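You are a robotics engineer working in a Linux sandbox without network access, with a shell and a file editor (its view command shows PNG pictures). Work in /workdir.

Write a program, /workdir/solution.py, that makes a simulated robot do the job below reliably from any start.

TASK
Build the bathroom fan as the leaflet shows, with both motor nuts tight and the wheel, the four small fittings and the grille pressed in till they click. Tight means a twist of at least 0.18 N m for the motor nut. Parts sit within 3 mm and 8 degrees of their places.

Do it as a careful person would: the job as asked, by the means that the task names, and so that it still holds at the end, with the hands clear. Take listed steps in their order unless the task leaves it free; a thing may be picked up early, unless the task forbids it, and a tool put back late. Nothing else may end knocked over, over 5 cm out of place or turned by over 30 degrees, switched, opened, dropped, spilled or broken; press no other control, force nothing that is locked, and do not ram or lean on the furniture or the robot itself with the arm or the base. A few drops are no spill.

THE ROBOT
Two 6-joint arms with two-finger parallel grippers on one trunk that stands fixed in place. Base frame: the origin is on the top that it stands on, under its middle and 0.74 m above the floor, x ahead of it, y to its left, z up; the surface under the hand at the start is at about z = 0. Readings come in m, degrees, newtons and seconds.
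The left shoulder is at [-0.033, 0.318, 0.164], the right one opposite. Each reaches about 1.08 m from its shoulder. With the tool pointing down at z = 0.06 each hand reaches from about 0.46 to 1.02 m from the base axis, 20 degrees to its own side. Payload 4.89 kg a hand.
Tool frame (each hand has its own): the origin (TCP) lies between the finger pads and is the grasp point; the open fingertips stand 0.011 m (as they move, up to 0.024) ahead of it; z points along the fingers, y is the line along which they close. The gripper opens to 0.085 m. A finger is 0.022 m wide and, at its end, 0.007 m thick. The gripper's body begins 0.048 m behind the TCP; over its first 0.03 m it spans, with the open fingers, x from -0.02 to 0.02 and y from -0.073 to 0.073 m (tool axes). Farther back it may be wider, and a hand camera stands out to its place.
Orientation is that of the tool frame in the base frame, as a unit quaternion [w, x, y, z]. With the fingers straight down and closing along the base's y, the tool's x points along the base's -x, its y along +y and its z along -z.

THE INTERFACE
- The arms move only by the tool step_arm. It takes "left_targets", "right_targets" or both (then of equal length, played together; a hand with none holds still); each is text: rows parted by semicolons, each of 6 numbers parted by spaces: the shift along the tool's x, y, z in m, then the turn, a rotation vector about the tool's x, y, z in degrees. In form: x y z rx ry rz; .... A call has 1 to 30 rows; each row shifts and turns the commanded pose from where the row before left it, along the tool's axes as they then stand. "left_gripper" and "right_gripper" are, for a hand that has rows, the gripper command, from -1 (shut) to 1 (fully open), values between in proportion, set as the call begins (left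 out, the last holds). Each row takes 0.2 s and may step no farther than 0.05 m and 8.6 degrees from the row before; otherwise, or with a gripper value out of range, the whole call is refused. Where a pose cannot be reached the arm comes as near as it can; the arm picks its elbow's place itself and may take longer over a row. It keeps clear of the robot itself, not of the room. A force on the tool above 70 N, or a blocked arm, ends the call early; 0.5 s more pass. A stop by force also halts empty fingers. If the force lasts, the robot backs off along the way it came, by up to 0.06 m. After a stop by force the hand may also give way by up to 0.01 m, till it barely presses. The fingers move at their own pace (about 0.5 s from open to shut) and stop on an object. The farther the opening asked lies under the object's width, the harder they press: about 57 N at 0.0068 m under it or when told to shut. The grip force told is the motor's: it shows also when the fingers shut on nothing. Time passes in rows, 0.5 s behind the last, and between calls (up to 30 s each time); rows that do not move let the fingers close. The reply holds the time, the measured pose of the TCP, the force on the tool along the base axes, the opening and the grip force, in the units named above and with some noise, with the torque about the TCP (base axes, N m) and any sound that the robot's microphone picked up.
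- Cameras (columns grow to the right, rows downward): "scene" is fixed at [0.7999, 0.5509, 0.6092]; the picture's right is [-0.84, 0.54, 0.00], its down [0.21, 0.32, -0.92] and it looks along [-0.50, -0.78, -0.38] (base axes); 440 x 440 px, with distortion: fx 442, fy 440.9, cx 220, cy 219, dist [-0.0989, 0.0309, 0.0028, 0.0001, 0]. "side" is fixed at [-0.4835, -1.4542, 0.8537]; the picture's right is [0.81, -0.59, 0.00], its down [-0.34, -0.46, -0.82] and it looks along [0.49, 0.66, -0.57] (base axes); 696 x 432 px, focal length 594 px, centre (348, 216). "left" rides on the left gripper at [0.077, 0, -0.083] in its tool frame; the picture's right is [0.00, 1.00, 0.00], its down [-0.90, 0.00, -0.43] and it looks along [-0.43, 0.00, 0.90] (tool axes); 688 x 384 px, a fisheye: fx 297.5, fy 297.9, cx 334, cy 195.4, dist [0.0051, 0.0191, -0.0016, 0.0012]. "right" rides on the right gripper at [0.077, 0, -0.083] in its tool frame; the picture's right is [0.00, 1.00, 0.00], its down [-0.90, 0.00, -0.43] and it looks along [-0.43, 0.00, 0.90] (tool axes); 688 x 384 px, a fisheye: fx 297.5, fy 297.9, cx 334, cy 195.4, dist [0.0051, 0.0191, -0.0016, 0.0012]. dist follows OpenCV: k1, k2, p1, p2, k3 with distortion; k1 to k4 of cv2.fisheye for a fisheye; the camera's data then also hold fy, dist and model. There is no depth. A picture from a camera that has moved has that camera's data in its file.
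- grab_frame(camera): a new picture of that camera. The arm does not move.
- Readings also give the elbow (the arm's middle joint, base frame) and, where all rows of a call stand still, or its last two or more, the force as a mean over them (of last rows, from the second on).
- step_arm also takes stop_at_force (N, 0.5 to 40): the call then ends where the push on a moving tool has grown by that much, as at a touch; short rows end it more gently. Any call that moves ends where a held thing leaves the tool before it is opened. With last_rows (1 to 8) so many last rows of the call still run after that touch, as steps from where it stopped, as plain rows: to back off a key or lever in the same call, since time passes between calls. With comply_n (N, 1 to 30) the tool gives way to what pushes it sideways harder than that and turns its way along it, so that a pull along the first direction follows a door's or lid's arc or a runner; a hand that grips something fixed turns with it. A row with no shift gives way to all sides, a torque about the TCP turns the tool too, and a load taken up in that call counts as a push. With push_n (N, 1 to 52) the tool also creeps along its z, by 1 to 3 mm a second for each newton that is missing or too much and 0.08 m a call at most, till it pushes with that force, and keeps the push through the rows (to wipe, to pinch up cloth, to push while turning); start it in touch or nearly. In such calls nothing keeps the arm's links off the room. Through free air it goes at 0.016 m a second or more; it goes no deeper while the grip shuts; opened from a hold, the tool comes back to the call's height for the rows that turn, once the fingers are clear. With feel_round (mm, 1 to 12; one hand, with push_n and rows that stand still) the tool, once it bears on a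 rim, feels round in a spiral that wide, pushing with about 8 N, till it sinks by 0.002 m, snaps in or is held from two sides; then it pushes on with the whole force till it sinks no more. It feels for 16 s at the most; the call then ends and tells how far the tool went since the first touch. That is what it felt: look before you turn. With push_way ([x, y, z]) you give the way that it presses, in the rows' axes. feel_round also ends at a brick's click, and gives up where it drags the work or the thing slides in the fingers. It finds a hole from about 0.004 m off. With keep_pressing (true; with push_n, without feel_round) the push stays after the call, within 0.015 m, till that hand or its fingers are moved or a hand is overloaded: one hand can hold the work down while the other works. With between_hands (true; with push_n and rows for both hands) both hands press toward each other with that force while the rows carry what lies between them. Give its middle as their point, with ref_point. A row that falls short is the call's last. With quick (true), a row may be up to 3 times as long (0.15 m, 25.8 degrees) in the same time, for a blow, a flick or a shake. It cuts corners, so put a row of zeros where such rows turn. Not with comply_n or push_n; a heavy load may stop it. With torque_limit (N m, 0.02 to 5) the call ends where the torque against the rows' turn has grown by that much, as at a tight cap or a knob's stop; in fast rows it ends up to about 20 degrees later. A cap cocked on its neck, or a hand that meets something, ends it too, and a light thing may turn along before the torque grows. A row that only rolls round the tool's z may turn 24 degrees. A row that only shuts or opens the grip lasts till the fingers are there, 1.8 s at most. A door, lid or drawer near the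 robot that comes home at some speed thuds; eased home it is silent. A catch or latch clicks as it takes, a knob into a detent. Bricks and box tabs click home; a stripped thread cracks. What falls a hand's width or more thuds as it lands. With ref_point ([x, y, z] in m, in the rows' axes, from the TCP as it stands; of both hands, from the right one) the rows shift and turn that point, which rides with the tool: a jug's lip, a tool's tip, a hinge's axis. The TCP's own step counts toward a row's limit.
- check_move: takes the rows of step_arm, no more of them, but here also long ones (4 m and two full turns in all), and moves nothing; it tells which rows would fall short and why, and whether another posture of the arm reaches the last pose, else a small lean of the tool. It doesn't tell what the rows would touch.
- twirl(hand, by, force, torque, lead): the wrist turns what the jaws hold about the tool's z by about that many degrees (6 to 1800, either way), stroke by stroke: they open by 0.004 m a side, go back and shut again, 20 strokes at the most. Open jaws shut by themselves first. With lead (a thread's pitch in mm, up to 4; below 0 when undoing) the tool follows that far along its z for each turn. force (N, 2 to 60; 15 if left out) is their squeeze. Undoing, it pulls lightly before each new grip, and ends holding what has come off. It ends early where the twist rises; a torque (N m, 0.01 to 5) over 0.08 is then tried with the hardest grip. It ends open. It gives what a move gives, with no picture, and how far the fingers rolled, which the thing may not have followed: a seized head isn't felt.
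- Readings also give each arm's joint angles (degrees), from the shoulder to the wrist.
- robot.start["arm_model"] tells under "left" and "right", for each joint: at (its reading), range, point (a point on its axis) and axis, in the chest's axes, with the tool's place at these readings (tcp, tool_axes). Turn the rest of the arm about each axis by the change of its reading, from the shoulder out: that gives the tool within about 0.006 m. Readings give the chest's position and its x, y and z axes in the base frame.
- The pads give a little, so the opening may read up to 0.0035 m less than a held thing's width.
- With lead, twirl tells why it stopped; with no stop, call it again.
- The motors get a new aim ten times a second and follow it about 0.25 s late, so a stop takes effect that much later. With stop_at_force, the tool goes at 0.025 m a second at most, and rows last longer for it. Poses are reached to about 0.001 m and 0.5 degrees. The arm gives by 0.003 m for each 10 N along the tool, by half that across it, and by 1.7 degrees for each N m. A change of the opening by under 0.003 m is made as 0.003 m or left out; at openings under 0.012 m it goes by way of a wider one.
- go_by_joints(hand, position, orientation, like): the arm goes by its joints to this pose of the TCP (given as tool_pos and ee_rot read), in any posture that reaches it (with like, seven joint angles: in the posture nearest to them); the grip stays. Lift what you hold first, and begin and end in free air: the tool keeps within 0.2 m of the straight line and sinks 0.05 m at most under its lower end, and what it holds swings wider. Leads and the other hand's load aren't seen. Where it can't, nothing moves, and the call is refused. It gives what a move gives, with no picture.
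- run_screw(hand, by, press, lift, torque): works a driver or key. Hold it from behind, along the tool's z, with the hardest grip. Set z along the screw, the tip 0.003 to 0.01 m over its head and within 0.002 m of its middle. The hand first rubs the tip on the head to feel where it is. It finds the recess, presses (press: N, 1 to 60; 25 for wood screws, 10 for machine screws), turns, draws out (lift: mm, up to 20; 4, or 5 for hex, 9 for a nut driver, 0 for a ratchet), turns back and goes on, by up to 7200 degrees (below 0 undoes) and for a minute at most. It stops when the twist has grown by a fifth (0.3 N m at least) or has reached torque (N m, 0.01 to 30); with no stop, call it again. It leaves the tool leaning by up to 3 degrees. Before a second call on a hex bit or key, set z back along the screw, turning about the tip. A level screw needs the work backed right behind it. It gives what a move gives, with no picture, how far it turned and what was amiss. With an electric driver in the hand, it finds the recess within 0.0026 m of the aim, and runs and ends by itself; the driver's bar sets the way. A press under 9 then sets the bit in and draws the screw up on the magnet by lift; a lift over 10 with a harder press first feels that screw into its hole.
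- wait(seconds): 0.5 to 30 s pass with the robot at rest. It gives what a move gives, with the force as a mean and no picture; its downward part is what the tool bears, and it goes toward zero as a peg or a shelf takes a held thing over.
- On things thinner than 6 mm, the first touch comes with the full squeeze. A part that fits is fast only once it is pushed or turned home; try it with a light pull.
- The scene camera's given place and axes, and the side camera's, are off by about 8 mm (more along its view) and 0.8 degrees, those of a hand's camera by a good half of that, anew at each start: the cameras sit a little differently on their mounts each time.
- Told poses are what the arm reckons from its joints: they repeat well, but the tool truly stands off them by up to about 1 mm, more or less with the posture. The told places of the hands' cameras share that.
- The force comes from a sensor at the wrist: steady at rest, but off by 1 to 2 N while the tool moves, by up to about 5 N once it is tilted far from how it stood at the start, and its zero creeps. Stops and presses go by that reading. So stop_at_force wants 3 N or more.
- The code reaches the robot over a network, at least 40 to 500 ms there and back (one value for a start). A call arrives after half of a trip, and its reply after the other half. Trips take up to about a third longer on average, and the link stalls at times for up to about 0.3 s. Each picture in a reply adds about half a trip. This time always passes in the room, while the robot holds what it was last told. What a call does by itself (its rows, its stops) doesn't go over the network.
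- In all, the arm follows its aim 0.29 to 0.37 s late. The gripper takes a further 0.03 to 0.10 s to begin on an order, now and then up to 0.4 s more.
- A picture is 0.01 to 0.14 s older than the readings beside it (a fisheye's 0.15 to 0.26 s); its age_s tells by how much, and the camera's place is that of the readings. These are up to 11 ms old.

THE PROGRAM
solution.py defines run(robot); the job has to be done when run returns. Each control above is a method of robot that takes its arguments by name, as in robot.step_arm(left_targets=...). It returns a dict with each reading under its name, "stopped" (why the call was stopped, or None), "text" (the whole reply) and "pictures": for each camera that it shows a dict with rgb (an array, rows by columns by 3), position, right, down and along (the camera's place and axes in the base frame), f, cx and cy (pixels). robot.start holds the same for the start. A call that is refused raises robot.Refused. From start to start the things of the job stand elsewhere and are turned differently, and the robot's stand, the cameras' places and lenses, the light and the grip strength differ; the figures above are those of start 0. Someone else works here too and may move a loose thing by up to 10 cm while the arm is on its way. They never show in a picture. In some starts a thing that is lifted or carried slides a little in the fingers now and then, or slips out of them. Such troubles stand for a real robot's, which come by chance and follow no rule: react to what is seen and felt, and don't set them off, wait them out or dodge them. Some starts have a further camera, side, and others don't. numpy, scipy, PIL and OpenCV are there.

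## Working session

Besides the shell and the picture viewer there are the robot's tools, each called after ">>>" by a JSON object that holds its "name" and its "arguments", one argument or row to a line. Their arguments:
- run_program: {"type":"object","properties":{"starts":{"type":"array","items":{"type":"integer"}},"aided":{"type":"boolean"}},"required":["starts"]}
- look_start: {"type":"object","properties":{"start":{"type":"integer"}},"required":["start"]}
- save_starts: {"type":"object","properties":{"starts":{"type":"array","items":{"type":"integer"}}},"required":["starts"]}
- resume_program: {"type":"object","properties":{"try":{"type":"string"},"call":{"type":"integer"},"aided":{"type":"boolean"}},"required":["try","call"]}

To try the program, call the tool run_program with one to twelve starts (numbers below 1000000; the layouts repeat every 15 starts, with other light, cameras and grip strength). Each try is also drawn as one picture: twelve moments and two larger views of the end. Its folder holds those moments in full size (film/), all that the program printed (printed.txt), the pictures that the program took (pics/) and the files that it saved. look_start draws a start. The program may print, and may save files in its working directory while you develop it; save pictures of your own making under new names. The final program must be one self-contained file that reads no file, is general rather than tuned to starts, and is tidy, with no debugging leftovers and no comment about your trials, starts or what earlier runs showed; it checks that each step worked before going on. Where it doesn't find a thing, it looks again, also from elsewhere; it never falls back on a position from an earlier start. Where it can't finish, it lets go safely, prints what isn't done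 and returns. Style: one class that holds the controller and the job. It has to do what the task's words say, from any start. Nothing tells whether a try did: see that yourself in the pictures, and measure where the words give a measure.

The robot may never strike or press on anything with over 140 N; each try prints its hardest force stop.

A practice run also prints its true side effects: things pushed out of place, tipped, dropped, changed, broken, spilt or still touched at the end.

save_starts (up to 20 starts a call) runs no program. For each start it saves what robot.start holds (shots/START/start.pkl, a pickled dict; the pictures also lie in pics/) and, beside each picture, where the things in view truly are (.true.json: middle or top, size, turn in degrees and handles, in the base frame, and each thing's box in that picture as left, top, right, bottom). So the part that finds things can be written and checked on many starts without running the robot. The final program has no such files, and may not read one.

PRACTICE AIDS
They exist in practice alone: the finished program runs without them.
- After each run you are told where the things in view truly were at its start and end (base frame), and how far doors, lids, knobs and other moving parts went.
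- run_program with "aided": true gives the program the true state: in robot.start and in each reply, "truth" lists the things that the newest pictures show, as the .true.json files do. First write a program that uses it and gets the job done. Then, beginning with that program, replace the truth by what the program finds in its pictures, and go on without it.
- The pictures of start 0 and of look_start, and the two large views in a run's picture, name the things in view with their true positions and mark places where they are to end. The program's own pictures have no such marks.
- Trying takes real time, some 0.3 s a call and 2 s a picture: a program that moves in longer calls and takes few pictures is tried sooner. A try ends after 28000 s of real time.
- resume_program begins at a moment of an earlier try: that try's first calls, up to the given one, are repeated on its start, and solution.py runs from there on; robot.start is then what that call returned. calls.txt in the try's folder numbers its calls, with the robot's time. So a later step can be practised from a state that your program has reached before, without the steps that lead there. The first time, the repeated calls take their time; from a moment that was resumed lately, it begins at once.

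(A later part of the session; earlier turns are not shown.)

```bash
cd /workdir && cat src/d_vision.py
```

```text
    # ---- seeing

    def snapshot(self):
        """A picture from the right hand, with the colour cast taken out and the fingers and their load marked."""
        time.sleep(0.3)
        picture = self.call('grab_frame', camera='right')['pictures']['right']
        told = camera_pose(picture)
        view = Record(image=picture['rgb'].astype(np.float32), told=told, tool=told @ inv(self.eye), gap=self.gap(),
                      centre=np.array([picture['cx'], picture['cy']]), focal=np.array([picture['f'], picture['fy']]),
                      lens=np.r_[picture['dist'][::-1], 1], load=None)
        if self.held:
            view.load = carry(inv(self.held.grip), outline_of(self.models[self.held.name], 0.003))
        self.mount_camera(view)
        if self.tint is None:
            pixels = project(view, bench_grid(0.004, 0))
            table = sample(view.image, pixels)[sample(view.clear, pixels) > 0.99]
            table = table[(table[:, 0] > 1.3 * table[:, 2]) & (table[:, 1] > 10)]
            self.tint = np.float32(WOOD / np.median(table / table[:, 1:2], axis=0) / np.median(table[:, 1]))
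        view.image *= self.tint
        view.shades = shade(cv2.GaussianBlur(view.image, (0, 0), 0.7))
        return view

    def mount_camera(self, view):
        view.pose = view.told @ self.mounting
        height, width = view.image.shape[:2]
        lit = cv2.blur(view.image.max(axis=2), (5, 5)) > 6
        count, labels = cv2.connectedComponents(1 - lit.astype(np.uint8))
        corners = labels[[0, 0, -1, -1], [0, -1, 0, -1]]
        clear = np.uint8(~np.isin(labels, corners[corners > 0]))
        clear = cv2.erode(clear, np.ones((13, 13)), borderValue=0)
        for piece in hand_pieces(round(view.gap, 3))[:11] + [view.load] * (view.load is not None):
            hull = cv2.convexHull(project(view, carry(view.tool, piece)).round().astype(np.int32))
            cv2.fillConvexPoly(clear, hull, 0)
            cv2.polylines(clear, [hull], True, 0, 7)
        view.clear = clear.astype(np.float32)

    def remount(self, mounting, views):
        self.mounting = mounting
        for view in views:
            self.mount_camera(view)

    def scene(self, *without):
        return [(self.models[name], pose) for name, pose in self.where.items() if name not in without]

    def fit(self, name, pose, views, slack, spans=(6, 4, 2.5, 2), axes=np.eye(3), calibrate=False):
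        """Moves a model onto the edges in the views. Slack holds how far it is likely to be off: shifts
        along the axes in mm and turns about them in degrees. Returns the pose, the count of the model's
        edge points in view and the share of them that the pictures bear out."""
        model, others = self.models[name], self.scene(name)
        units = np.tile(np.repeat([0.001, np.pi / 180], 3), 2)
        scale, total = units * np.r_[slack, CAMERA_SLACK if calibrate else np.zeros(6)], np.zeros(12)
        for span in spans:
            middle, terms = carry(pose, model.centre), []
            for view in views:
                edges = expected_edges(view, model, pose, others)
                if len(edges.points) < 8:
                    continue
                nudged = project(view, edges.points + 1e-5 * np.eye(3)[:, None])
                pull = ((nudged - edges.pixels) * edges.normals).sum(axis=2).T / 1e-5
                camera = view.pose[:3, :3]
                rates = np.hstack([pull @ axes, np.cross(edges.points - middle, pull) @ axes, -pull @ camera,
                                   -np.cross(edges.points - view.pose[:3, 3], pull) @ camera]) * scale
                terms.append((rates, *match_edges(view, edges, span), edges.leeway))
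            if not terms:
                return Record(pose=pose, count=0, share=0.0)
            (rates, offsets, weights, leeway), step = map(np.concatenate, zip(*terms)), np.zeros(12)
            for _ in range(8):
                trust = rates.T * weights / (1 + ((offsets - rates @ step) / (0.25 * span)) ** 2)
                step = np.linalg.solve(trust @ rates + 4 * np.eye(12), trust @ offsets - 4 * total)
            total += step
            share = np.mean((abs(offsets - rates @ step) < leeway) * np.minimum(3 * weights, 1))
            step *= scale
            pose = shift(*(middle + axes @ step[:3])) @ turn(*np.degrees(axes @ step[3:6])) @ shift(*-middle) @ pose
            if calibrate:
                self.remount(self.mounting @ shift(*step[6:9]) @ turn(*np.degrees(step[9:])), views)
        return Record(pose=pose, count=len(offsets), share=share)

    def centre(self, name):
        return carry(self.where[name], self.models[name].centre)

    def floor_under(self, name, point):
        """The height of what a thing at this point rests on."""
        if kind_of(name) in ('housing', 'board'):
            return 0.0
        below = render(self.scene(name), np.add(point, (0, 0, 0.004)), np.array([[0, 0, -1.0]]))
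        return max(0.0, point[2] + 0.004 - below.depth[0])

    def views_of(self, name, point, views):
        """The few views that show most of a thing at this point, the best first."""
        model = self.models[name]
        points = point + np.vstack([model.corners - model.centre, (model.corners - model.centre) / 2])

        def worth(view):
            shown = sample(view.clear, project(view, points)[None]).mean()
            return shown ** 2 / norm(points.mean(axis=0) - view.pose[:3, 3]) ** 2
        ranked = sorted(views, key=worth, reverse=True)
        return [view for view in ranked[:3] if worth(view) >= 0.25 * worth(ranked[0])]

    def seeds(self, name, views):
        """Places where the views show the thing's colour and nothing known accounts for it, best first."""
        model, scene = self.models[name], self.scene(name)
        grid = bench_grid(np.sqrt(model.size[0] * model.size[1]) / 9, model.centre[2])
        origins = np.array([view.pose[:3, 3] for view in views])
        rays = unit(grid - origins[:, None, None])
        pixels = [project(view, grid) for view in views]
        worth = np.array([sample(view.clear, seen) > 0.99 for view, seen in zip(views, pixels)]) * (-rays[..., 2] - 0.5)
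        steep, gains = (worth > 0) & (worth >= np.sort(worth, axis=0)[-2:].min(axis=0)), np.zeros(worth.shape)
        for number, view in enumerate(views):
            shades = sample(view.shades, pixels[number])
            like = likeness(shades, shade(np.multiply(model.colour, 0.85)))
            some = steep[number] & (like > 0.15)
            known = render(scene, origins[number], rays[number][some])
            explained = likeness(shades[some], shade(known.colour * known.light[:, None])) * (known.owner >= 0)
            gains[number][some] = like[some] * (1 - explained)
        best, gain = (worth + gains).argmax(axis=0), gains.sum(axis=0) / np.maximum(steep.sum(axis=0), 1)
        strength = cv2.GaussianBlur(gain, (0, 0), 2.8) - 0.8 * cv2.GaussianBlur(gain, (0, 0), 7)
        peaks = np.argwhere(((strength == cv2.dilate(strength, np.ones((7, 7)))) & (strength > 0.04))[1:-1, 1:-1]) + 1
        points = []
        for peak in sorted(map(tuple, peaks), key=lambda peak: -strength[peak]):
            origin, ray = origins[best[peak]], rays[best[peak]][peak]
            floor = max(0, origin[2] + ray[2] * render(scene, origin, ray[None]).depth[0]) if model.radius < 0.03 else 0
            points.append(origin + ray * (floor + model.centre[2] - origin[2]) / ray[2])
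        return points

    def sweep(self, name, point, views):
        """Tries the model at rest round a point, every way up and every way round. Returns the poses
        whose edges suit the views best, with at least one for each way up."""
        model, tried = self.models[name], []
        step, floor = 0.001 + model.radius / 28, self.floor_under(name, point)
        moves = np.array(list(itertools.product(np.arange(-8, 9) * step, np.arange(-8, 9) * step, [0])))
        flows = [grain(view.image, max(1, 0.5 * step * view.focal[0] / norm(point - view.pose[:3, 3])))
                 for view in views]
        for number, rest in enumerate(model.rests):
            period = max(model.period, 1) if abs(rest[2, 2]) > 0.9 else 360
            for yaw in range(0, period, 15 if model.radius < 0.07 else 6):
                pose = at_rest(model, shift(*point) @ turn(z=yaw) @ rest @ shift(*-model.centre), floor)
                merit, count = np.zeros(len(moves)), 20
                for view, flow in zip(views, flows):
                    edges = expected_edges(view, model, pose, [])
                    if len(edges.points):
                        every = len(edges.points) // 150 + 1
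                        across, down = edges.normals[::every].T
                        seen = sample(flow, project(view, edges.points[::every] + moves[:, None]))
                        merit += every * (seen[..., 0] @ (across ** 2 - down ** 2) + seen[..., 1] @ (2 * across * down))
                        count += len(edges.points)
                tried.append((merit.max() / count, number, shift(*moves[merit.argmax()]) @ pose))
        chosen, rests = [], set()
        for _, number, pose in sorted(tried, key=lambda item: -item[0]):
            if number not in rests or len(chosen) < 5 and all(apart(pose, other)[1] > 35 for other in chosen):
                chosen.append(pose)
                rests.add(number)
        return chosen

    def colour_match(self, name, pose, views):
        """How well the views have the model's colours, in the light or in shadow, where it would show."""
        model, marks = self.models[name], [[0]]
        for view in views:
            outline = project(view, carry(pose, model.corners))
            pixels = np.dstack(np.meshgrid(*np.linspace(outline.min(axis=0), outline.max(axis=0), 36).T))
            seen = render([(model, pose)] + self.scene(name), view.pose[:3, 3], sight(view, pixels).reshape(-1, 3))
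            shown = (seen.owner == 0) & (sample(view.clear, pixels).ravel() > 0.99)
            shades, lit = sample(view.shades, pixels).reshape(-1, 3), seen.colour * seen.light[:, None]
            marks.append(np.maximum(likeness(shades, shade(lit)), likeness(shades, shade(lit * SHADOW)))[shown])
        return np.hstack(marks).mean()

    def rate(self, name, found, views):
        """Adds to a fit its merit, for its edges and colours, and the weight of the evidence behind that."""
        colours = 0.65 if name in BOARDS else self.colour_match(name, found.pose, views)
        found.merit = found.share * min(1, colours / 0.45) + 0.2 * (colours - 0.65) - max(0, 70 - found.count) / 300
        found.weight = found.count * (found.merit - 0.5) - 12 * (tilt_of(found.pose) > 160)
        return found

    def fit_leaning(self, name, pose, views):
        """Fits a thing at any tilt, and tells by how many surfaces it would then be borne."""
        model, outline = self.models[name], outline_of(self.models[name])
        for slack, spans in (((5, 5, 5, 25, 25, 25), (6, 5, 4, 3, 2.5)), ((3, 3, 0.5, 8, 8, 8), (4, 3, 2.5, 2))):
            found = self.fit(name, raised(pose, -self.gaps(carry(pose, outline), 0.02, name).min()), views, slack, spans)
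            pose = found.pose
        found.pose, found.share = respun(model, found.pose), found.share - 0.08
        return found, (self.gaps(carry(found.pose, outline), 0.02, name) < 0.004).sum()

    def appraise(self, name, pose, views):
        """Fits a thing that lies loose: flat if that suits the views, and else leaning on something."""
        model = self.models[name]
        spans = (8, 6, 4, 2.5, 2) if model.radius > 0.05 else (5, 3.5, 2.5, 2)
        flat = at_rest(model, pose, self.floor_under(name, carry(pose, model.centre)))
        found = self.fit(name, flat, views, (5, 5, 0, 0, 0, 8), spans)
        if 0.3 * (apart(flat, pose)[1] < 7) < found.share < 0.8 and len(views) > 1 and name in STEPS:
            leaning, supports = self.fit_leaning(name, pose, views)
            distance, angle = apart(at_rest(model, leaning.pose, bottom(model, flat)), leaning.pose)
            if leaning.share > found.share and supports > 1 and (angle > 7 or distance > 0.004):
                found = leaning
        middle = carry(found.pose, model.centre)
        for other, place in self.where.items():
            rival = other != name and (name in BOARDS) == (other in BOARDS)
            if rival and distances(self.models[other], carry(inv(place), [middle])).min() < 0.3 * min(model.size):
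                found.share = 0.0
        for twin in self.fitted:
            if self.models[twin] is model and norm(self.seat(twin)[:2, 3] - middle[:2]) < 0.012:
                found.share = 0.0
        return self.rate(name, found, views)

    def best_fit(self, name, point, views, tilted=False):
        """The best fit of a loose thing round a point. If asked, the likeliest poses are also tried at a tilt."""
        model, near = self.models[name], self.views_of(name, point, views)
        guesses = self.sweep(name, point, near[:2])
        if tilted and len(near) > 1 and name in STEPS:
            guesses += [shift(*point) @ turn(*35 * heading_to(way)) @ shift(*-point) @ guess
                        for way in range(0, 360, 60) for guess in guesses[:2 if name in BIG_PARTS else None]]
        fits = [self.appraise(name, guess, near) for guess in guesses]
        if len(model.rests) > 2:
            fits.append(self.appraise(name, turned_over(model, weightiest(fits).pose), near))
        return weightiest(fits)

    def find(self, name, views, points=None, least=0.6):
        """Looks for a thing in the views, at the given points or wherever its colour shows. Returns the merit
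        of the best fit, and notes its place if that is above the least."""
        self.where.pop(name, None)
        best, merit = Record(merit=0.0), attrgetter('merit')
        for point in (self.seeds(name, views) if points is None else points)[:6]:
            if best.merit < 0.75:
                best = max(best, self.best_fit(name, point, views), key=merit)
        if 0.35 < best.merit < (0.75 if name in STEPS else 1):
            middle = carry(best.pose, self.models[name].centre)
            best = max(best, self.best_fit(name, middle, views, tilted=True), key=merit)
        if best.merit > least:
            self.where[name] = best.pose
        return best.merit

    def viewpoint(self, point, yaw, lean, distance):
        """A tool pose, high enough to travel, from which the camera looks at a point."""
        tool = hanging(point, yaw, lean) @ shift(0.34 * distance - 0.077, 0, 0.083 - 0.94 * distance)
        return self.way_up(tool)

    def look_at(self, point, yaw, distance, leans=SLANTING):
        """Takes a picture of a point, as nearly toward yaw and at the first of the leans as the arm allows."""
        options = [(abs(aside) + 40 * rank, self.viewpoint(point, yaw + aside, lean, distance))
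                   for aside in range(-180, 180, 30) for rank, lean in enumerate(leans)]
        for tool in cheapest_first(options, lambda one: self.strain(one, WIDEST) + 100 * self.failures(one)):
            if self.in_reach(tool):
                self.travel(tool, opening=None if self.held else WIDEST)
                return self.snapshot()
        raise RuntimeError('no view of that place is within reach')

    def look_round(self, aside=0):
        return [self.look_at((x, y, 0), yaw + aside, 0.31, (15, 35, 50)) for x, y, yaw in SURVEY]

    def look_into_housing(self):
        middle = self.centre('housing')
        return [self.look_at(middle, self.polar(middle)[0] + aside, distance, (lean, 35, 50))
                for aside, distance, lean in ((70, 0.21, 15), (-20, 0.25, 0), (-100, 0.2, 20), (-170, 0.22, 5))]

    def fit_with_camera(self, guesses, views, spans):
        """Fits the housing and the camera's mounting from each guess, keeps the best and tells if it will do."""
        before, fits = self.mounting, []
        for guess in guesses:
            self.remount(before, views)
            fits.append(self.fit('housing', guess, views, (10, 10, 0, 0, 0, 5), spans, calibrate=True))
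            fits[-1].mounting = self.mounting
        best = max(fits, key=attrgetter('share'))
        self.trace('housing', best.share, best.pose)
        self.trace('second', sorted(f.share for f in fits)[-2], None)
        self.where['housing'] = best.pose
        self.remount(best.mounting, views)
        return best.share > 0.55

    def calibrate(self, views):
        """Finds the housing and, with it, how the camera truly sits on the hand. Returns the close views taken."""
        for point in self.seeds('housing', views)[:3]:
            near = self.views_of('housing', point, views)
            if self.fit_with_camera(self.sweep('housing', point, near[:2]), near[:1], (10, 7, 4, 3, 2)):
                close, pose = self.look_into_housing(), self.where['housing']
                if self.fit_with_camera([pose, pose @ turn(z=180)], views + close, (14, 10, 7, 5, 4, 3, 2, 2)):
                    return close
            del self.where['housing']
            self.remount(np.eye(4), views)
        return []

    def take_stock(self, views):
        """Finds the boards, by what lies on them, and then the parts that are still loose, the larger first."""
        loose = {*BOARDS, *STEPS} - set(self.fitted)
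        for name in sorted(loose, key=lambda name: (-self.models[name].radius, name)):
            known = self.where.get(name)
            points = [] if known is None else [self.centre(name)]
            if name in BOARDS:
                points += self.seeds('grille', views)[:3]
            points += self.seeds('motor' if name in BOARDS else name, views)
            if self.find(name, views, points) <= 0.6 and known is not None:
                self.where[name] = known

    def survey(self):
        """Finds all things, looking again from other sides while any is missing."""
        for aside in (0, 50, -50):
            views = self.look_round(aside)
            views += self.find_housing() if 'housing' in self.where else self.calibrate(views)
            if 'housing' in self.where:
                self.take_stock(views)
            if all(name in self.where or name in self.fitted for name in self.models):
                return
        if 'housing' not in self.where:
            raise RuntimeError('the housing is not to be seen')

    def follow_housing(self, views):
        """Fits the housing where it was, and tells whether it still is there or close by."""
        for slack, spans in ((3, (6, 4, 2.5, 2)), (10, (24, 16, 10, 6, 4, 2.5, 2))):
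            found = self.fit('housing', self.where['housing'], views, (slack, slack, 0, 0, 0, slack), spans)
            self.trace('housing', found.share, found.pose)
            if found.share > 0.5:
                self.where['housing'] = found.pose
                return True
        return False

    def find_housing(self):
        """Looks for the housing afresh, and returns the views taken of it."""
        views, old = self.look_into_housing(), self.where['housing']
        if self.follow_housing(views) or 'grille' in self.where and self.centre('grille')[2] > 0.07:
            return views
        if self.find('housing', views + self.look_round()) < 0.6:
            self.where['housing'] = old
        views = self.look_into_housing()
        self.follow_housing(views)
        return views

    def check_load(self, view, slack):
        """Measures how the held thing sits in the fingers. Slack is how far it may have slid along the pads,
        level and downward, in mm."""
        name, view = self.held.name, Record(**{**vars(view), 'load': None})
        self.mount_camera(view)
        pose, axes = view.tool @ inv(self.held.grip), turn(z=yaw_of(view.tool))[:3, :3]
        found = self.fit(name, pose, [view], (slack[0], 0.6, slack[1], 0.5, 0.5, 0.5), (12, 8, 5, 3, 2), axes)
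        self.trace('load', found.share, found.pose)
        if found.share < 0.7:
            turned = self.fit(name, pose, [view], (4, 0.7, 4, 0.5, 15, 0.5), (16, 12, 8, 5, 3, 2), axes)
            self.trace('load', turned.share, turned.pose)
            if turned.share > found.share + 0.15:
                found = turned
        if found.share < 0.35:
            self.held.direct = False
        else:
            self.held.grip = inv(found.pose) @ view.tool

    def other_way_up(self, view, hold):
        """Whether a thing that stands between the fingers shows more as it would if it were turned over."""
        model, pose, axes = self.models[hold.name], view.tool @ inv(hold.grip), turn(z=yaw_of(view.tool))[:3, :3]
        if len(model.rests) < 3 or abs(pose[2, 2]) < 0.9:
            return False
        fits = (self.fit(hold.name, guess, [view], (3, 0.6, 0.5, 0.5, 0.5, 0.5), (12, 8, 5, 3, 2), axes)
                for guess in (pose, at_rest(model, turned_over(model, pose), bottom(model, pose))))
        kept, flipped = (self.rate(hold.name, found, [view]) for found in fits)
        return flipped.share > 0.6 and flipped.weight > kept.weight + 5

    def seat(self, name):
        return self.where['housing'] @ STEPS[name].seat

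    def entered(self, name):
        """Whether a part, where it was last seen, has gone in at its seat."""
        offset = inv(self.seat(name)) @ self.where[name]
        return norm(offset[:2, 3]) < 0.004 and offset[2, 3] < STEPS[name].lodged and tilt_of(offset) < 20

    def look_for(self, name, last):
        """Searches for a part that is not where it was: round its last place, in the housing, then everywhere."""
        def closer_looks(points):
            for point in points:
                yaw = self.polar(point)[0]
                yield [self.look_at(point * (1, 1, 0), yaw + aside, 0.24) for aside in (30, -50)]

        views = []
        self.where.pop(name, None)
        for fresh in itertools.chain(closer_looks([last]), (look() for look in (self.find_housing, self.look_round))):
            views += fresh
            merit = self.find(name, views)
            seat = raised(self.seat(name), STEPS[name].lodged / 3)
            near = self.views_of(name, carry(seat, self.models[name].centre), views)
            seated = self.rate(name, self.fit(name, seat, near, (1.5, 1.5, 4, 0, 0, 2), (8, 6, 4, 3, 2)), near)
            self.trace(name + ' sought', merit, self.where.get(name))
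            self.trace(name + ' seated', seated.merit, seated.pose)
            if seated.merit > max(merit, 0.65):
                self.where[name] = seated.pose
            if name in self.where:
                return
        for fresh in closer_looks(self.seeds(name, views)[:4]):
            if self.find(name, fresh) > 0.6:
                return
        raise RuntimeError('it is not to be seen')
```

```bash
cd /workdir && cat src/e_plan.py
```

```text
    # ---- planning

    def gaps(self, points, within, *without):
        """The least distances from the points to the table, to the bench's surroundings and to each near part."""
        x, y, z = points.T
        gaps = [z.min(), np.minimum(0.9 * (0.52 + 0.5 * z - x), np.maximum(0.03 - y, z - 0.16)).min()]
        for model, pose in self.scene(*without):
            local = carry(inv(pose), points[z < carry(pose, model.corners)[:, 2].max() + within])
            local = local[(abs(local - model.centre) < model.size / 2 + within).all(axis=1)]
            if len(local):
                gaps += list(distances(model, local).min(axis=1))
        return np.array(gaps)

    def crowding(self, tool, opening, *without, way=UP):
        """What it costs that the hand comes near things on its way down to this pose."""
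        cost, points = 0.0, carry(tool, hand_points(opening))
        for back in (0, 0.012, 0.03, 0.06):
            gaps = 1000 * self.gaps(points + way * back, 0.005, *without)
            if gaps.min() < 0.7:
                return np.inf
            cost = max(cost, (np.maximum(5 - gaps, 0) ** 2).sum() / 4 + 12 * max(0, 2.2 - gaps[1:].min()))
        return cost

    def strain(self, tool, opening):
        """What the arm's posture costs at this pose. Forearm and hand must keep off the shoulder and the trunk."""
        angles = self.posture(tool)
        if angles is None or self.posture(self.swung_out(tool)) is None:
            return np.inf
        joints = self.forward(angles)[1]
        shoulder, hand = joints[1] - joints[0], carry(tool, hand_points(opening)[::20]) - joints[0]
        hand -= np.outer(np.clip(hand @ shoulder / (shoulder @ shoulder), 0, 1), shoulder)
        room = min(norm(np.maximum(joints[3] - joints[0], (-1, -1, 0))) - 0.153, norm(hand, axis=1).min() - 0.08)
        if room < 0 or self.gaps(joints[3:], 0.07).min() < 0.062:
            return np.inf
        return (angles[5] / 70) ** 2 + 300 * max(0, 0.02 - room, 0.13 - norm(joints[3:, :2], axis=1).min())

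    def failures(self, tool):
        """How often something has gone wrong at about this pose, in the step at hand."""
        return sum(distance < 0.06 and angle < 25 for distance, angle in (apart(tool, other) for other in self.shunned))

    def effort(self, tool):
        """What it costs to lean the hand like this, to turn it there and to repeat what has gone wrong."""
        leaning = (180 - tilt_of(tool)) ** 2 / 300 + 30 * abs(tool[2, 1])
        return leaning + apart(self.aim, tool)[1] / 60 + 8 * self.failures(tool)

    def grips(self, name, purpose):
        """Yields the ways to hold a thing as it lies: the tool's pose on it, how far that is off its middle, its
        width there and how it is to stand next. The purpose is to take it to its 'seat', to 'stand' it more
        upright, or to lay it 'aside' as it is."""
        model, job, pose = self.models[name], STEPS[name], self.where[name]
        sides = [(shift(*job.handle) @ turn(z=yaw), job.bite, width)
                 for yaw, width in zip(range(0, 360, 90 if model.period else 15), itertools.cycle(job.widths)) if width]
        if purpose != 'seat':
            sides += [(shift(*np.divide(handle, 1000)) @ turn(z=yaw + spin), bite / 1000, width / 1000)
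                      for handle, yaw, bite, width in SPARE_GRIPS.get(name, ()) for spin in (0, 180)]
        if purpose == 'aside' and name not in BIG_PARTS:
            sides += [(shift(*model.centre) @ turn(x=angle), job.bite, model.size[2]) for angle in (-90, 90)]
        leans = range(-180, 180, 5) if purpose != 'seat' else [0] if kind_of(name) == 'nut' else range(-20, 25, 5)
        offsets = [0] if purpose == 'seat' or name in BIG_PARTS else [0, -0.0075, 0.0075]
        flat = turn(*turn_of(at_rest(model, pose, 0)))
        for (side, bite, width), lean, offset in itertools.product(sides, leans, offsets):
            grip = side @ turn(y=180 + lean) @ shift(x=offset, z=bite - fingertip(width))
            halfway = turn(y=-90 * np.sign(lean)) @ turn(z=-bearing(side[:3, 0]))
            stand = flat if purpose == 'aside' else halfway if tilt_of(pose) > 112 else turn()
            if workable(pose @ grip) and workable(stand @ grip):
                for rest in (stand, pose):
                    lack = bottom(model, rest) + 0.002 - pad_corners(rest @ grip, width)[0, 2]
                    grip = shift(*(max(lack, 0) * rest[2, :3])) @ grip
                yield grip, abs(offset), width, stand

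    def holds(self, name, purpose):
        """The grips with their costs, each also taken a little higher up and with the fingers less widely open."""
        model, pose, direct, holds = self.models[name], self.where[name], purpose == 'seat', []
        body = model if name in BIG_PARTS else solid(model.parts[:1], model.colour)
        widest = carry(pose, body.corners if model.period else body.corners * UP)
        lifts = np.arange(0, 0.01 if direct or name in BIG_PARTS else 0.02, 0.003)
        for grip, offset, width, stand in self.grips(name, purpose):
            cost = self.effort(pose @ grip) + 800 * offset + (180 - tilt_of(stand @ grip)) ** 2 / (10 if direct else 300)
            for lift, room in itertools.product(lifts, (0.012, 0.006)):
                tool = raised(pose @ grip, lift)
                spare = fingertip(width) - carry(inv(tool), widest)[:, 2].min() - 0.003
                if spare > 0:
                    holds.append((cost + 1500 * lift + 4000 * max(0, 0.0025 - spare) + 300 * (0.012 - room), Record(
                        name=name, tool=tool, grip=inv(pose) @ tool, width=width, opening=width + room, spare=spare,
                        way=-tool[:3, 2] if self.polar(tool[:3, 3])[1] < 0.2 else UP,
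                        origin=pose, stand=stand, direct=direct, tried=False, firm=kind_of(name) != 'mount')))
        return holds

    def seat_poses(self, name):
        return [(0, self.seat(name) @ turn(z=spin)) for spin in range(0, 360, self.models[name].period or 15)]

    def spare_spots(self, name, near):
        """Bare, level places with their costs, where a thing could be set down and taken up again."""
        grid, sky, need = bench_grid(0.004, 0), np.array([0.3, -0.6, 100]), self.models[name].radius + 0.008
        rays = unit(grid - sky).reshape(-1, 3)
        heights = sky[2] + rays[:, 2] * render(self.scene(name), sky, rays).depth
        grid[..., 2] = np.maximum(heights, 0).reshape(grid.shape[:2])
        level = (grid[..., 2] < 0.007) & (cv2.morphologyEx(grid[..., 2], cv2.MORPH_GRADIENT, np.ones((3, 3))) < 0.002)
        room = 0.004 * cv2.distanceTransform(np.pad(level, 1).astype(np.uint8), cv2.DIST_L2, 5)[1:-1, 1:-1]
        past_housing = norm((grid + near)[..., :2] / 2 - self.where['housing'][:2, 3], axis=2) < 0.17
        distance = norm(grid - near, axis=2)
        handy = (abs(norm(grid[..., :2] - self.arm.foot, axis=2) - 0.45) < 0.17) & (abs(grid[..., 0] - 0.275) < 0.195)
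        cost = 12 * distance + 100 * np.maximum(need + 0.04 - room, 0) + 5 * past_housing
        cost[(room < need) | (distance < 0.04) | (norm(grid, axis=2) < 0.22) | ~handy] = np.inf
        spots = []
        while len(spots) < 7 and cost.min() < np.inf:
            best = np.unravel_index(cost.argmin(), cost.shape)
            spots.append((cost[best], grid[best]))
            cost[norm(grid - grid[best], axis=2) < 0.06] = np.inf
        return spots

    def retaking(self, name, pose):
        """What it costs to take a thing from this pose: at a slant unless it is upright, and from its top end
        if it lies on its side."""
        job, tilt = STEPS[name], tilt_of(pose)
        tool = hanging(carry(pose, job.handle), bearing(pose[:3, 2 * (45 < tilt < 135)]), 48 * (tilt > 45))
        tool = tool @ shift(z=job.bite - fingertip(job.widths[0]))
        lack = bottom(self.models[name], pose) + 0.004 - pad_corners(tool, job.widths[0])[0, 2]
        return min(self.hardship(raised(tool, max(lack, 0)), job.widths[0] + 0.012, name), 60)

    def spare_poses(self, hold, spots):
        """Poses on the spots, with their costs. At the worst, a thing in the hand goes back to where it first stood."""
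        model, options = self.models[hold.name], []
        if self.held is hold and hold.name in self.homes and tilt_of(hold.stand) < 3:
            options.append((200, self.homes[hold.name]))
        for cost, point in spots:
            poses = [shift(*point) @ turn(z=yaw) @ hold.stand @ shift(*-model.centre) for yaw in range(0, 360, 30)]
            poses = [raised(pose, point[2] - bottom(model, pose)) for pose in poses]
            costs = [cost + self.retaking(hold.name, pose) for pose in poses]
            options += zip(costs if 45 < tilt_of(hold.stand) < 135 else itertools.repeat(min(costs)), poses)
        return options

    def hardship(self, tool, opening, *without, way=UP):
        cost = self.crowding(tool, opening, *without, way=way)
        return cost + (cost < np.inf and self.strain(tool, opening))

    def best_reach(self, options, opening, name, load=None):
        """The best of some (cost, tool pose) options at a part that the hand can come down to, or None."""
        options = [(cost + self.effort(tool) / 2, tool) for cost, tool in options]
        tools = itertools.islice(cheapest_first(options, lambda tool: self.hardship(tool, opening, name)), 12)
        return next((tool for tool in tools if self.in_reach(tool, load=load)), None)

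    def placing(self, hold, poses):
        """The best of some (cost, pose) options to which a held part can be brought, or None."""
        tool = self.best_reach([(cost, pose @ hold.grip) for cost, pose in poses], hold.width + 0.008, hold.name, hold)
        return None if tool is None else tool @ inv(hold.grip)

    def pressing(self, name):
        """A tool pose with both fingertips on top of a part that is fully home."""
        job, seat, options = STEPS[name], self.seat(name), []
        top = carry(seat, (*job.handle[:2], job.top))
        for yaw, lean in itertools.product(yaw_of(self.aim) + np.arange(0, 360, 15), range(0, 25, 5)):
            corners = pad_corners(hanging((0, 0, 0), yaw, lean), job.spread)
            tool = hanging(top - (corners[0] if lean else corners.mean(axis=0)), yaw, lean)
            breadth = 1 / (abs(tool[:3, 1] @ seat[:3, :3]) / self.models[name].size).max()
            options.append((lean + 3000 * max(0, job.spread + 0.012 - breadth), tool))
        tool = self.best_reach(options, job.spread, name)
        if tool is None:
            raise RuntimeError('there is no room to press it')
        return tool

    def plan(self, name):
        """A hold on a thing from which it can go to its seat, or failing that to a better place to take it from.
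        Either end of a mount may be its top."""
        if kind_of(name) == 'mount' and tilt_of(self.where[name]) > 45:
            ends = self.where[name], turned_over(self.models[name], self.where[name])
            self.where[name] = min(ends, key=lambda pose: self.retaking(name, pose) + tilt_of(pose) / 3 + pose[0, 2])
        upright = bool(tilt_of(self.where[name]) < 3)
        if upright:
            self.homes.setdefault(name, self.where[name])
        for purpose in ['seat'] * (upright or name in BIG_PARTS) + ['stand'] + ['aside'] * (not upright):
            spots, refused = purpose == 'seat' or self.spare_spots(name, self.centre(name)), []
            holds = self.holds(name, purpose)
            for hold in cheapest_first(holds, lambda one: self.hardship(one.tool, one.opening, way=one.way)):
                if len(refused) > 30:
                    break
                if all(apart(hold.tool, other)[1] > 3 for other in refused):
                    poses = self.seat_poses(name) if hold.direct else self.spare_poses(hold, spots)
                    if self.in_reach(hold.tool, hold.way, hold) and self.placing(hold, poses) is not None:
                        hold.hover = shift(*(HOVER * hold.way)) @ hold.tool
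                        return hold
                    refused.append(hold.tool)
        raise RuntimeError('there is no room to take it')
```

```bash
cd /workdir && cat src/f_job.py
```

```text
    # ---- the job

    def approach(self, name):
        """Brings the open hand over a part, as seen afresh from there, and returns the hold to take."""
        views, hold = [], self.plan(name)
        for _ in range(5):
            self.travel(hold.hover, hold.way, opening=hold.opening)
            views.append(self.snapshot())
            place, expected = self.centre(name), self.where[name]
            merit = self.find(name, views, [place], least=0.5)
            self.trace(name, merit, self.where.get(name))
            tipped = max(expected, self.where.get(name, expected), key=tilt_of)
            if len(views) == 1 and (merit < 0.75 or tilt_of(tipped) > 20):
                yaw = bearing(tipped[:3, 2]) + 20 if 45 < tilt_of(tipped) < 135 else yaw_of(self.aim) + 70
                views.append(self.look_at(place, yaw, 0.2))
                merit = self.find(name, views, [place], least=0.5)
                self.trace(name, merit, self.where.get(name))
            if name not in self.where and self.find(name, views) <= 0.6:
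                raise RuntimeError('it is no longer there')
            hold = self.plan(name)
            distance, angle = apart(self.aim, hold.hover)
            if distance < 0.008 and angle < 12:
                return hold
        raise RuntimeError('it does not keep still')

    def come_down(self, hold):
        """Lowers the open fingers round a part. Where they touch something just short of it, it is held higher up."""
        self.move(hold.hover, opening=hold.opening)
        self.settle(hold.hover, 0.001)
        if self.go(hold.tool, stop_at_force=6) and apart(self.tool(), hold.tool)[0] > 0.002:
            short = apart(self.tool(), hold.tool)[0] + 0.0015
            if short > min(hold.spare, 0.0075):
                raise RuntimeError('the fingers met something on their way down')
            hold.tool = shift(*short * hold.way) @ hold.tool
            hold.grip = inv(hold.origin) @ hold.tool
            self.go(hold.tool)
        self.settle(hold.tool, 0.001)

    def take(self, name):
        """Grips a part and lifts it."""
        hold = self.approach(name)
        self.shunned.append(hold.tool)
        self.come_down(hold)
        self.go(opening=hold.width - (0.008 if hold.firm else 0.0037))
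        view = self.snapshot()
        del self.where[name]
        gripped = abs(self.gap() - hold.width) < 0.004 and self.reading['right_grasp_force'] > 3
        if gripped and not self.other_way_up(view, hold):
            self.held = hold
            self.check_load(view, (3, 0.5))
            if not self.go(shift(*0.008 * hold.way) @ self.aim, stop_at_force=12):
                self.shunned.pop()
                self.rise()
                return
        self.held = None
        self.go(opening=hold.opening)
        raise RuntimeError('it does not sit in the fingers as it should')

    def let_go(self):
        hold, self.held = self.held, None
        self.where[hold.name] = self.tool() @ inv(hold.grip)
        self.go(self.tool(), opening=hold.width + 0.008)

    def set_down(self):
        """Stands the held part on a bare patch."""
        hold = self.held
        pose = self.placing(hold, self.spare_poses(hold, self.spare_spots(hold.name, self.aim[:3, 3] * (1, 1, 0))))
        if pose is None:
            raise RuntimeError('there is no room to set it down')
        tool = pose @ hold.grip
        self.travel(raised(tool, 0.025))
        self.go(raised(tool, -0.006), stop_at_force=3.5)
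        if self.aim[2, 3] > tool[2, 3] + 0.01:
            self.shunned.append(tool)
            raise RuntimeError('something is in the way of setting it down')
        self.let_go()
        self.where[hold.name] = respun(self.models[hold.name], pose)
        self.rise()

    def insert(self, name):
        """Carries the held part to its seat, lowers it in and lets go. The collar is first set against the wall."""
        job, hold = STEPS[name], self.held
        pose = self.placing(hold, self.seat_poses(name))
        if pose is None:
            hold.direct = False
            raise RuntimeError('this grip does not suit its seat')
        seat = inv(self.where['housing']) @ pose

        def tool_at(height, outward=0.005 * (name == 'collar')):
            return self.where['housing'] @ shift(x=outward) @ raised(seat, height) @ hold.grip

        def left():
            return (self.tool() @ inv(hold.grip))[2, 3] - job.seat[2, 3]

        self.travel(self.way_up(tool_at(0)))
        for lower in (False, True):
            if lower and self.go(tool_at(job.travel + 0.007), stop_at_force=7):
                raise RuntimeError('it met something above its seat')
            view = self.snapshot()
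            self.check_load(view, (0.8, 2.5))
            if not hold.direct:
                raise RuntimeError('it sits askew in the fingers')
            if name != 'grille' and not self.follow_housing([view]):
                raise RuntimeError('the housing has moved')
        self.settle(tool_at(job.travel + 0.006))
        self.heard = ''
        goal = tool_at(-0.003)
        if name == 'collar':
            self.go(tool_at(job.travel + 0.006, -0.0025), stop_at_force=3)
            self.go(shift(*0.001 * self.where['housing'][:3, 0]) @ self.aim)
            goal = raised(self.aim, goal[2, 3] - self.aim[2, 3])
        self.go(goal, stop_at_force=5)
        if left() > 0.003:
            self.push(9)
        sank = left() < job.lodged or 'sank' in self.push(20 if hold.firm else 9, 3, feel_round=4)
        self.trace('left', left(), None)
        if left() > job.lodged + 0.002 * sank:
            raise RuntimeError('it does not find its way in')
        self.let_go()

    def twist_home(self):
        """Turns the gripped nut by small steps and tells whether the twist has risen to what is needed."""
        rest, twists = self.reading['right_ft_torque'][2], [0.0]
        self.go(opening=0)
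        while len(twists) < 25 and self.wrist() < 165 and (len(twists) < 12 or twists[-1] > 0.08):
            self.roll(3 if twists[-1] > 0.1 else 7)
            twists.append(self.reading['right_ft_torque'][2] - rest)
            if twists[-1] > TIGHT + 0.04 or min(twists[-3:]) > TIGHT:
                return True
        return False

    def tighten(self, name):
        """Runs a nut down its stud, stroke by stroke, till it is tight."""
        job, model, nut, stopped = STEPS[name], self.models[name], self.where[name], None
        width = job.widths[0]

        def round_nut(yaw):
            height = model.centre[2] + fingertip(width) + max(0, nut[2, 3] - job.seat[2, 3] - 0.0005)
            return hanging(self.seat(name)[:3, 3] + height * UP, yaw)

        tool = round_nut(yaw_of(self.aim))
        if apart(self.aim, tool)[0] > 0.01:
            tool = round_nut(self.polar(nut[:3, 3])[0])
            self.travel(raised(tool, 0.02), opening=width + 0.008)
        if self.go(tool, stop_at_force=6):
            raise RuntimeError('the fingers do not get round it')
        for _ in range(16):
            if not stopped or self.wrist() > 40:
                self.roll(-160 - self.wrist())
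            self.settle(round_nut(yaw_of(self.aim)), 0.001)
            before = self.wrist()
            tight = stopped and self.twist_home()
            if not tight:
                self.go(opening=width - 0.003)
                if self.reading['right_grasp_force'] < 3:
                    raise RuntimeError('it is not on its stud')
                stopped = self.roll(160 - self.wrist(), torque_limit=0.09)
            nut = raised(nut, (before - self.wrist()) / 360000)
            self.go(opening=width + 0.005)
            if tight:
                self.where[name] = self.seat(name)
                return
        raise RuntimeError('it does not come tight')

    def press(self, name):
        """Sets the fingertips on a part and presses it home."""
        job, tool = STEPS[name], self.pressing(name)
        above = raised(tool, max(0, self.where[name][2, 3] - job.seat[2, 3]) + 0.008)
        if apart(self.aim, above)[1] < 25 and apart(self.aim, above)[0] < 0.05:
            self.move(raised(self.aim, above[2, 3] - self.aim[2, 3] + 0.003), above)
            self.go(opening=job.spread)
        else:
            self.travel(above, opening=job.spread)
        self.settle(above, 0.001)
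        if not self.go(raised(tool, -0.005), stop_at_force=5):
            raise RuntimeError('it is not on its seat')
        self.trace('touch', self.tool()[2, 3] - tool[2, 3], None)
        if self.tool()[2, 3] - tool[2, 3] > job.lodged + 0.001:
            raise RuntimeError('it stands on the rim of its seat')
        for force in (20, 30, 38, 45, 52) if job.clicks else (15,):
            if force < 30 or 'snap' not in self.heard:
                self.push(force, 5)
        height = self.tool()[2, 3] - tool[2, 3]
        self.trace('pressed', height, None)
        self.rise()
        if abs(height) > 0.0025 or (job.clicks and 'snap' not in self.heard):
            raise RuntimeError('it has not gone home')

    def join(self, name):
        """From now on the part belongs to the housing's model."""
        housing = self.models['housing']
        parts = [moved(part, STEPS[name].seat[:3, 3]) for part in self.models[name].parts]
        self.models['housing'] = solid(housing.parts + parts, housing.colour, housing.period)
        del self.where[name]
        self.fitted.append(name)

    def put_in(self, name):
        """Carries a step through from wherever it stands. A part that lies badly is first set down anew."""
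        for _ in range(5):
            if not self.held and not self.entered(name):
                if name == 'grille':
                    self.find_housing()
                self.take(name)
            if not self.held or self.held.direct:
                break
            self.set_down()
        else:
            raise RuntimeError('no grip on it suits its seat')
        if self.held:
            self.insert(name)
        if kind_of(name) == 'nut':
            self.tighten(name)
        self.press(name)
        self.join(name)

    def back_off(self):
        """Rises from the work, leaving behind what will not come along."""
        if self.go(self.way_up(self.aim, self.way), stop_at_force=15) and self.held:
            self.let_go()
        self.rise()

    def recover(self, name, mishaps):
        """Backs off after a mishap and looks how things stand. One grip gets two goes at the seat."""
        last = self.centre(name) if name in self.where else self.tool()[:3, 3]
        self.back_off()
        if self.held and (self.held.tried or not self.held.direct or name == 'grille'):
            self.set_down()
        elif self.held:
            self.held.tried = True
            self.find_housing()
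        elif mishaps % 3:
            self.look_for(name, last)
        else:
            self.where.pop(name, None)
            self.survey()
            self.look_for(name, self.centre(name) if name in self.where else last)

    def install(self, name):
        """Does one step of the leaflet, trying again after a mishap, and tells whether it is done."""
        self.shunned, self.heard = [], ''
        for mishaps in range(10):
            try:
                if mishaps or name not in self.where:
                    self.recover(name, mishaps)
                self.put_in(name)
                return True
            except (RuntimeError, ValueError, self.robot.Refused) as trouble:
                print(f'{name}: {trouble}')
                self.trace(name + ' TROUBLE ' + str(trouble), 0, None)
        return False

    def clear_hand(self):
        """Puts down whatever is still held and lifts the open hand well off the work."""
        with contextlib.suppress(RuntimeError, self.robot.Refused):
            self.back_off()
            if self.held:
                self.set_down()
        with contextlib.suppress(RuntimeError, self.robot.Refused):
            if self.held:
                self.go(raised(self.aim, -self.aim[2, 3]), stop_at_force=4)
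                self.let_go()
        self.go(raised(self.way_up(self.aim, self.way), 0.06))
        self.go(opening=WIDEST)

    def build(self):
        """Does the steps in order, as far as they go, and says how it ended."""
        try:
            self.park_left_hand()
            self.survey()
            for name in STEPS:
                if not self.install(name):
                    break
        except Exception as trouble:
            print(f'Giving up: {trouble}')
        self.clear_hand()
        undone = [name for name in STEPS if name not in self.fitted]
        print('Not done: ' + ', '.join(undone) if undone else 'The fan is built.')
```

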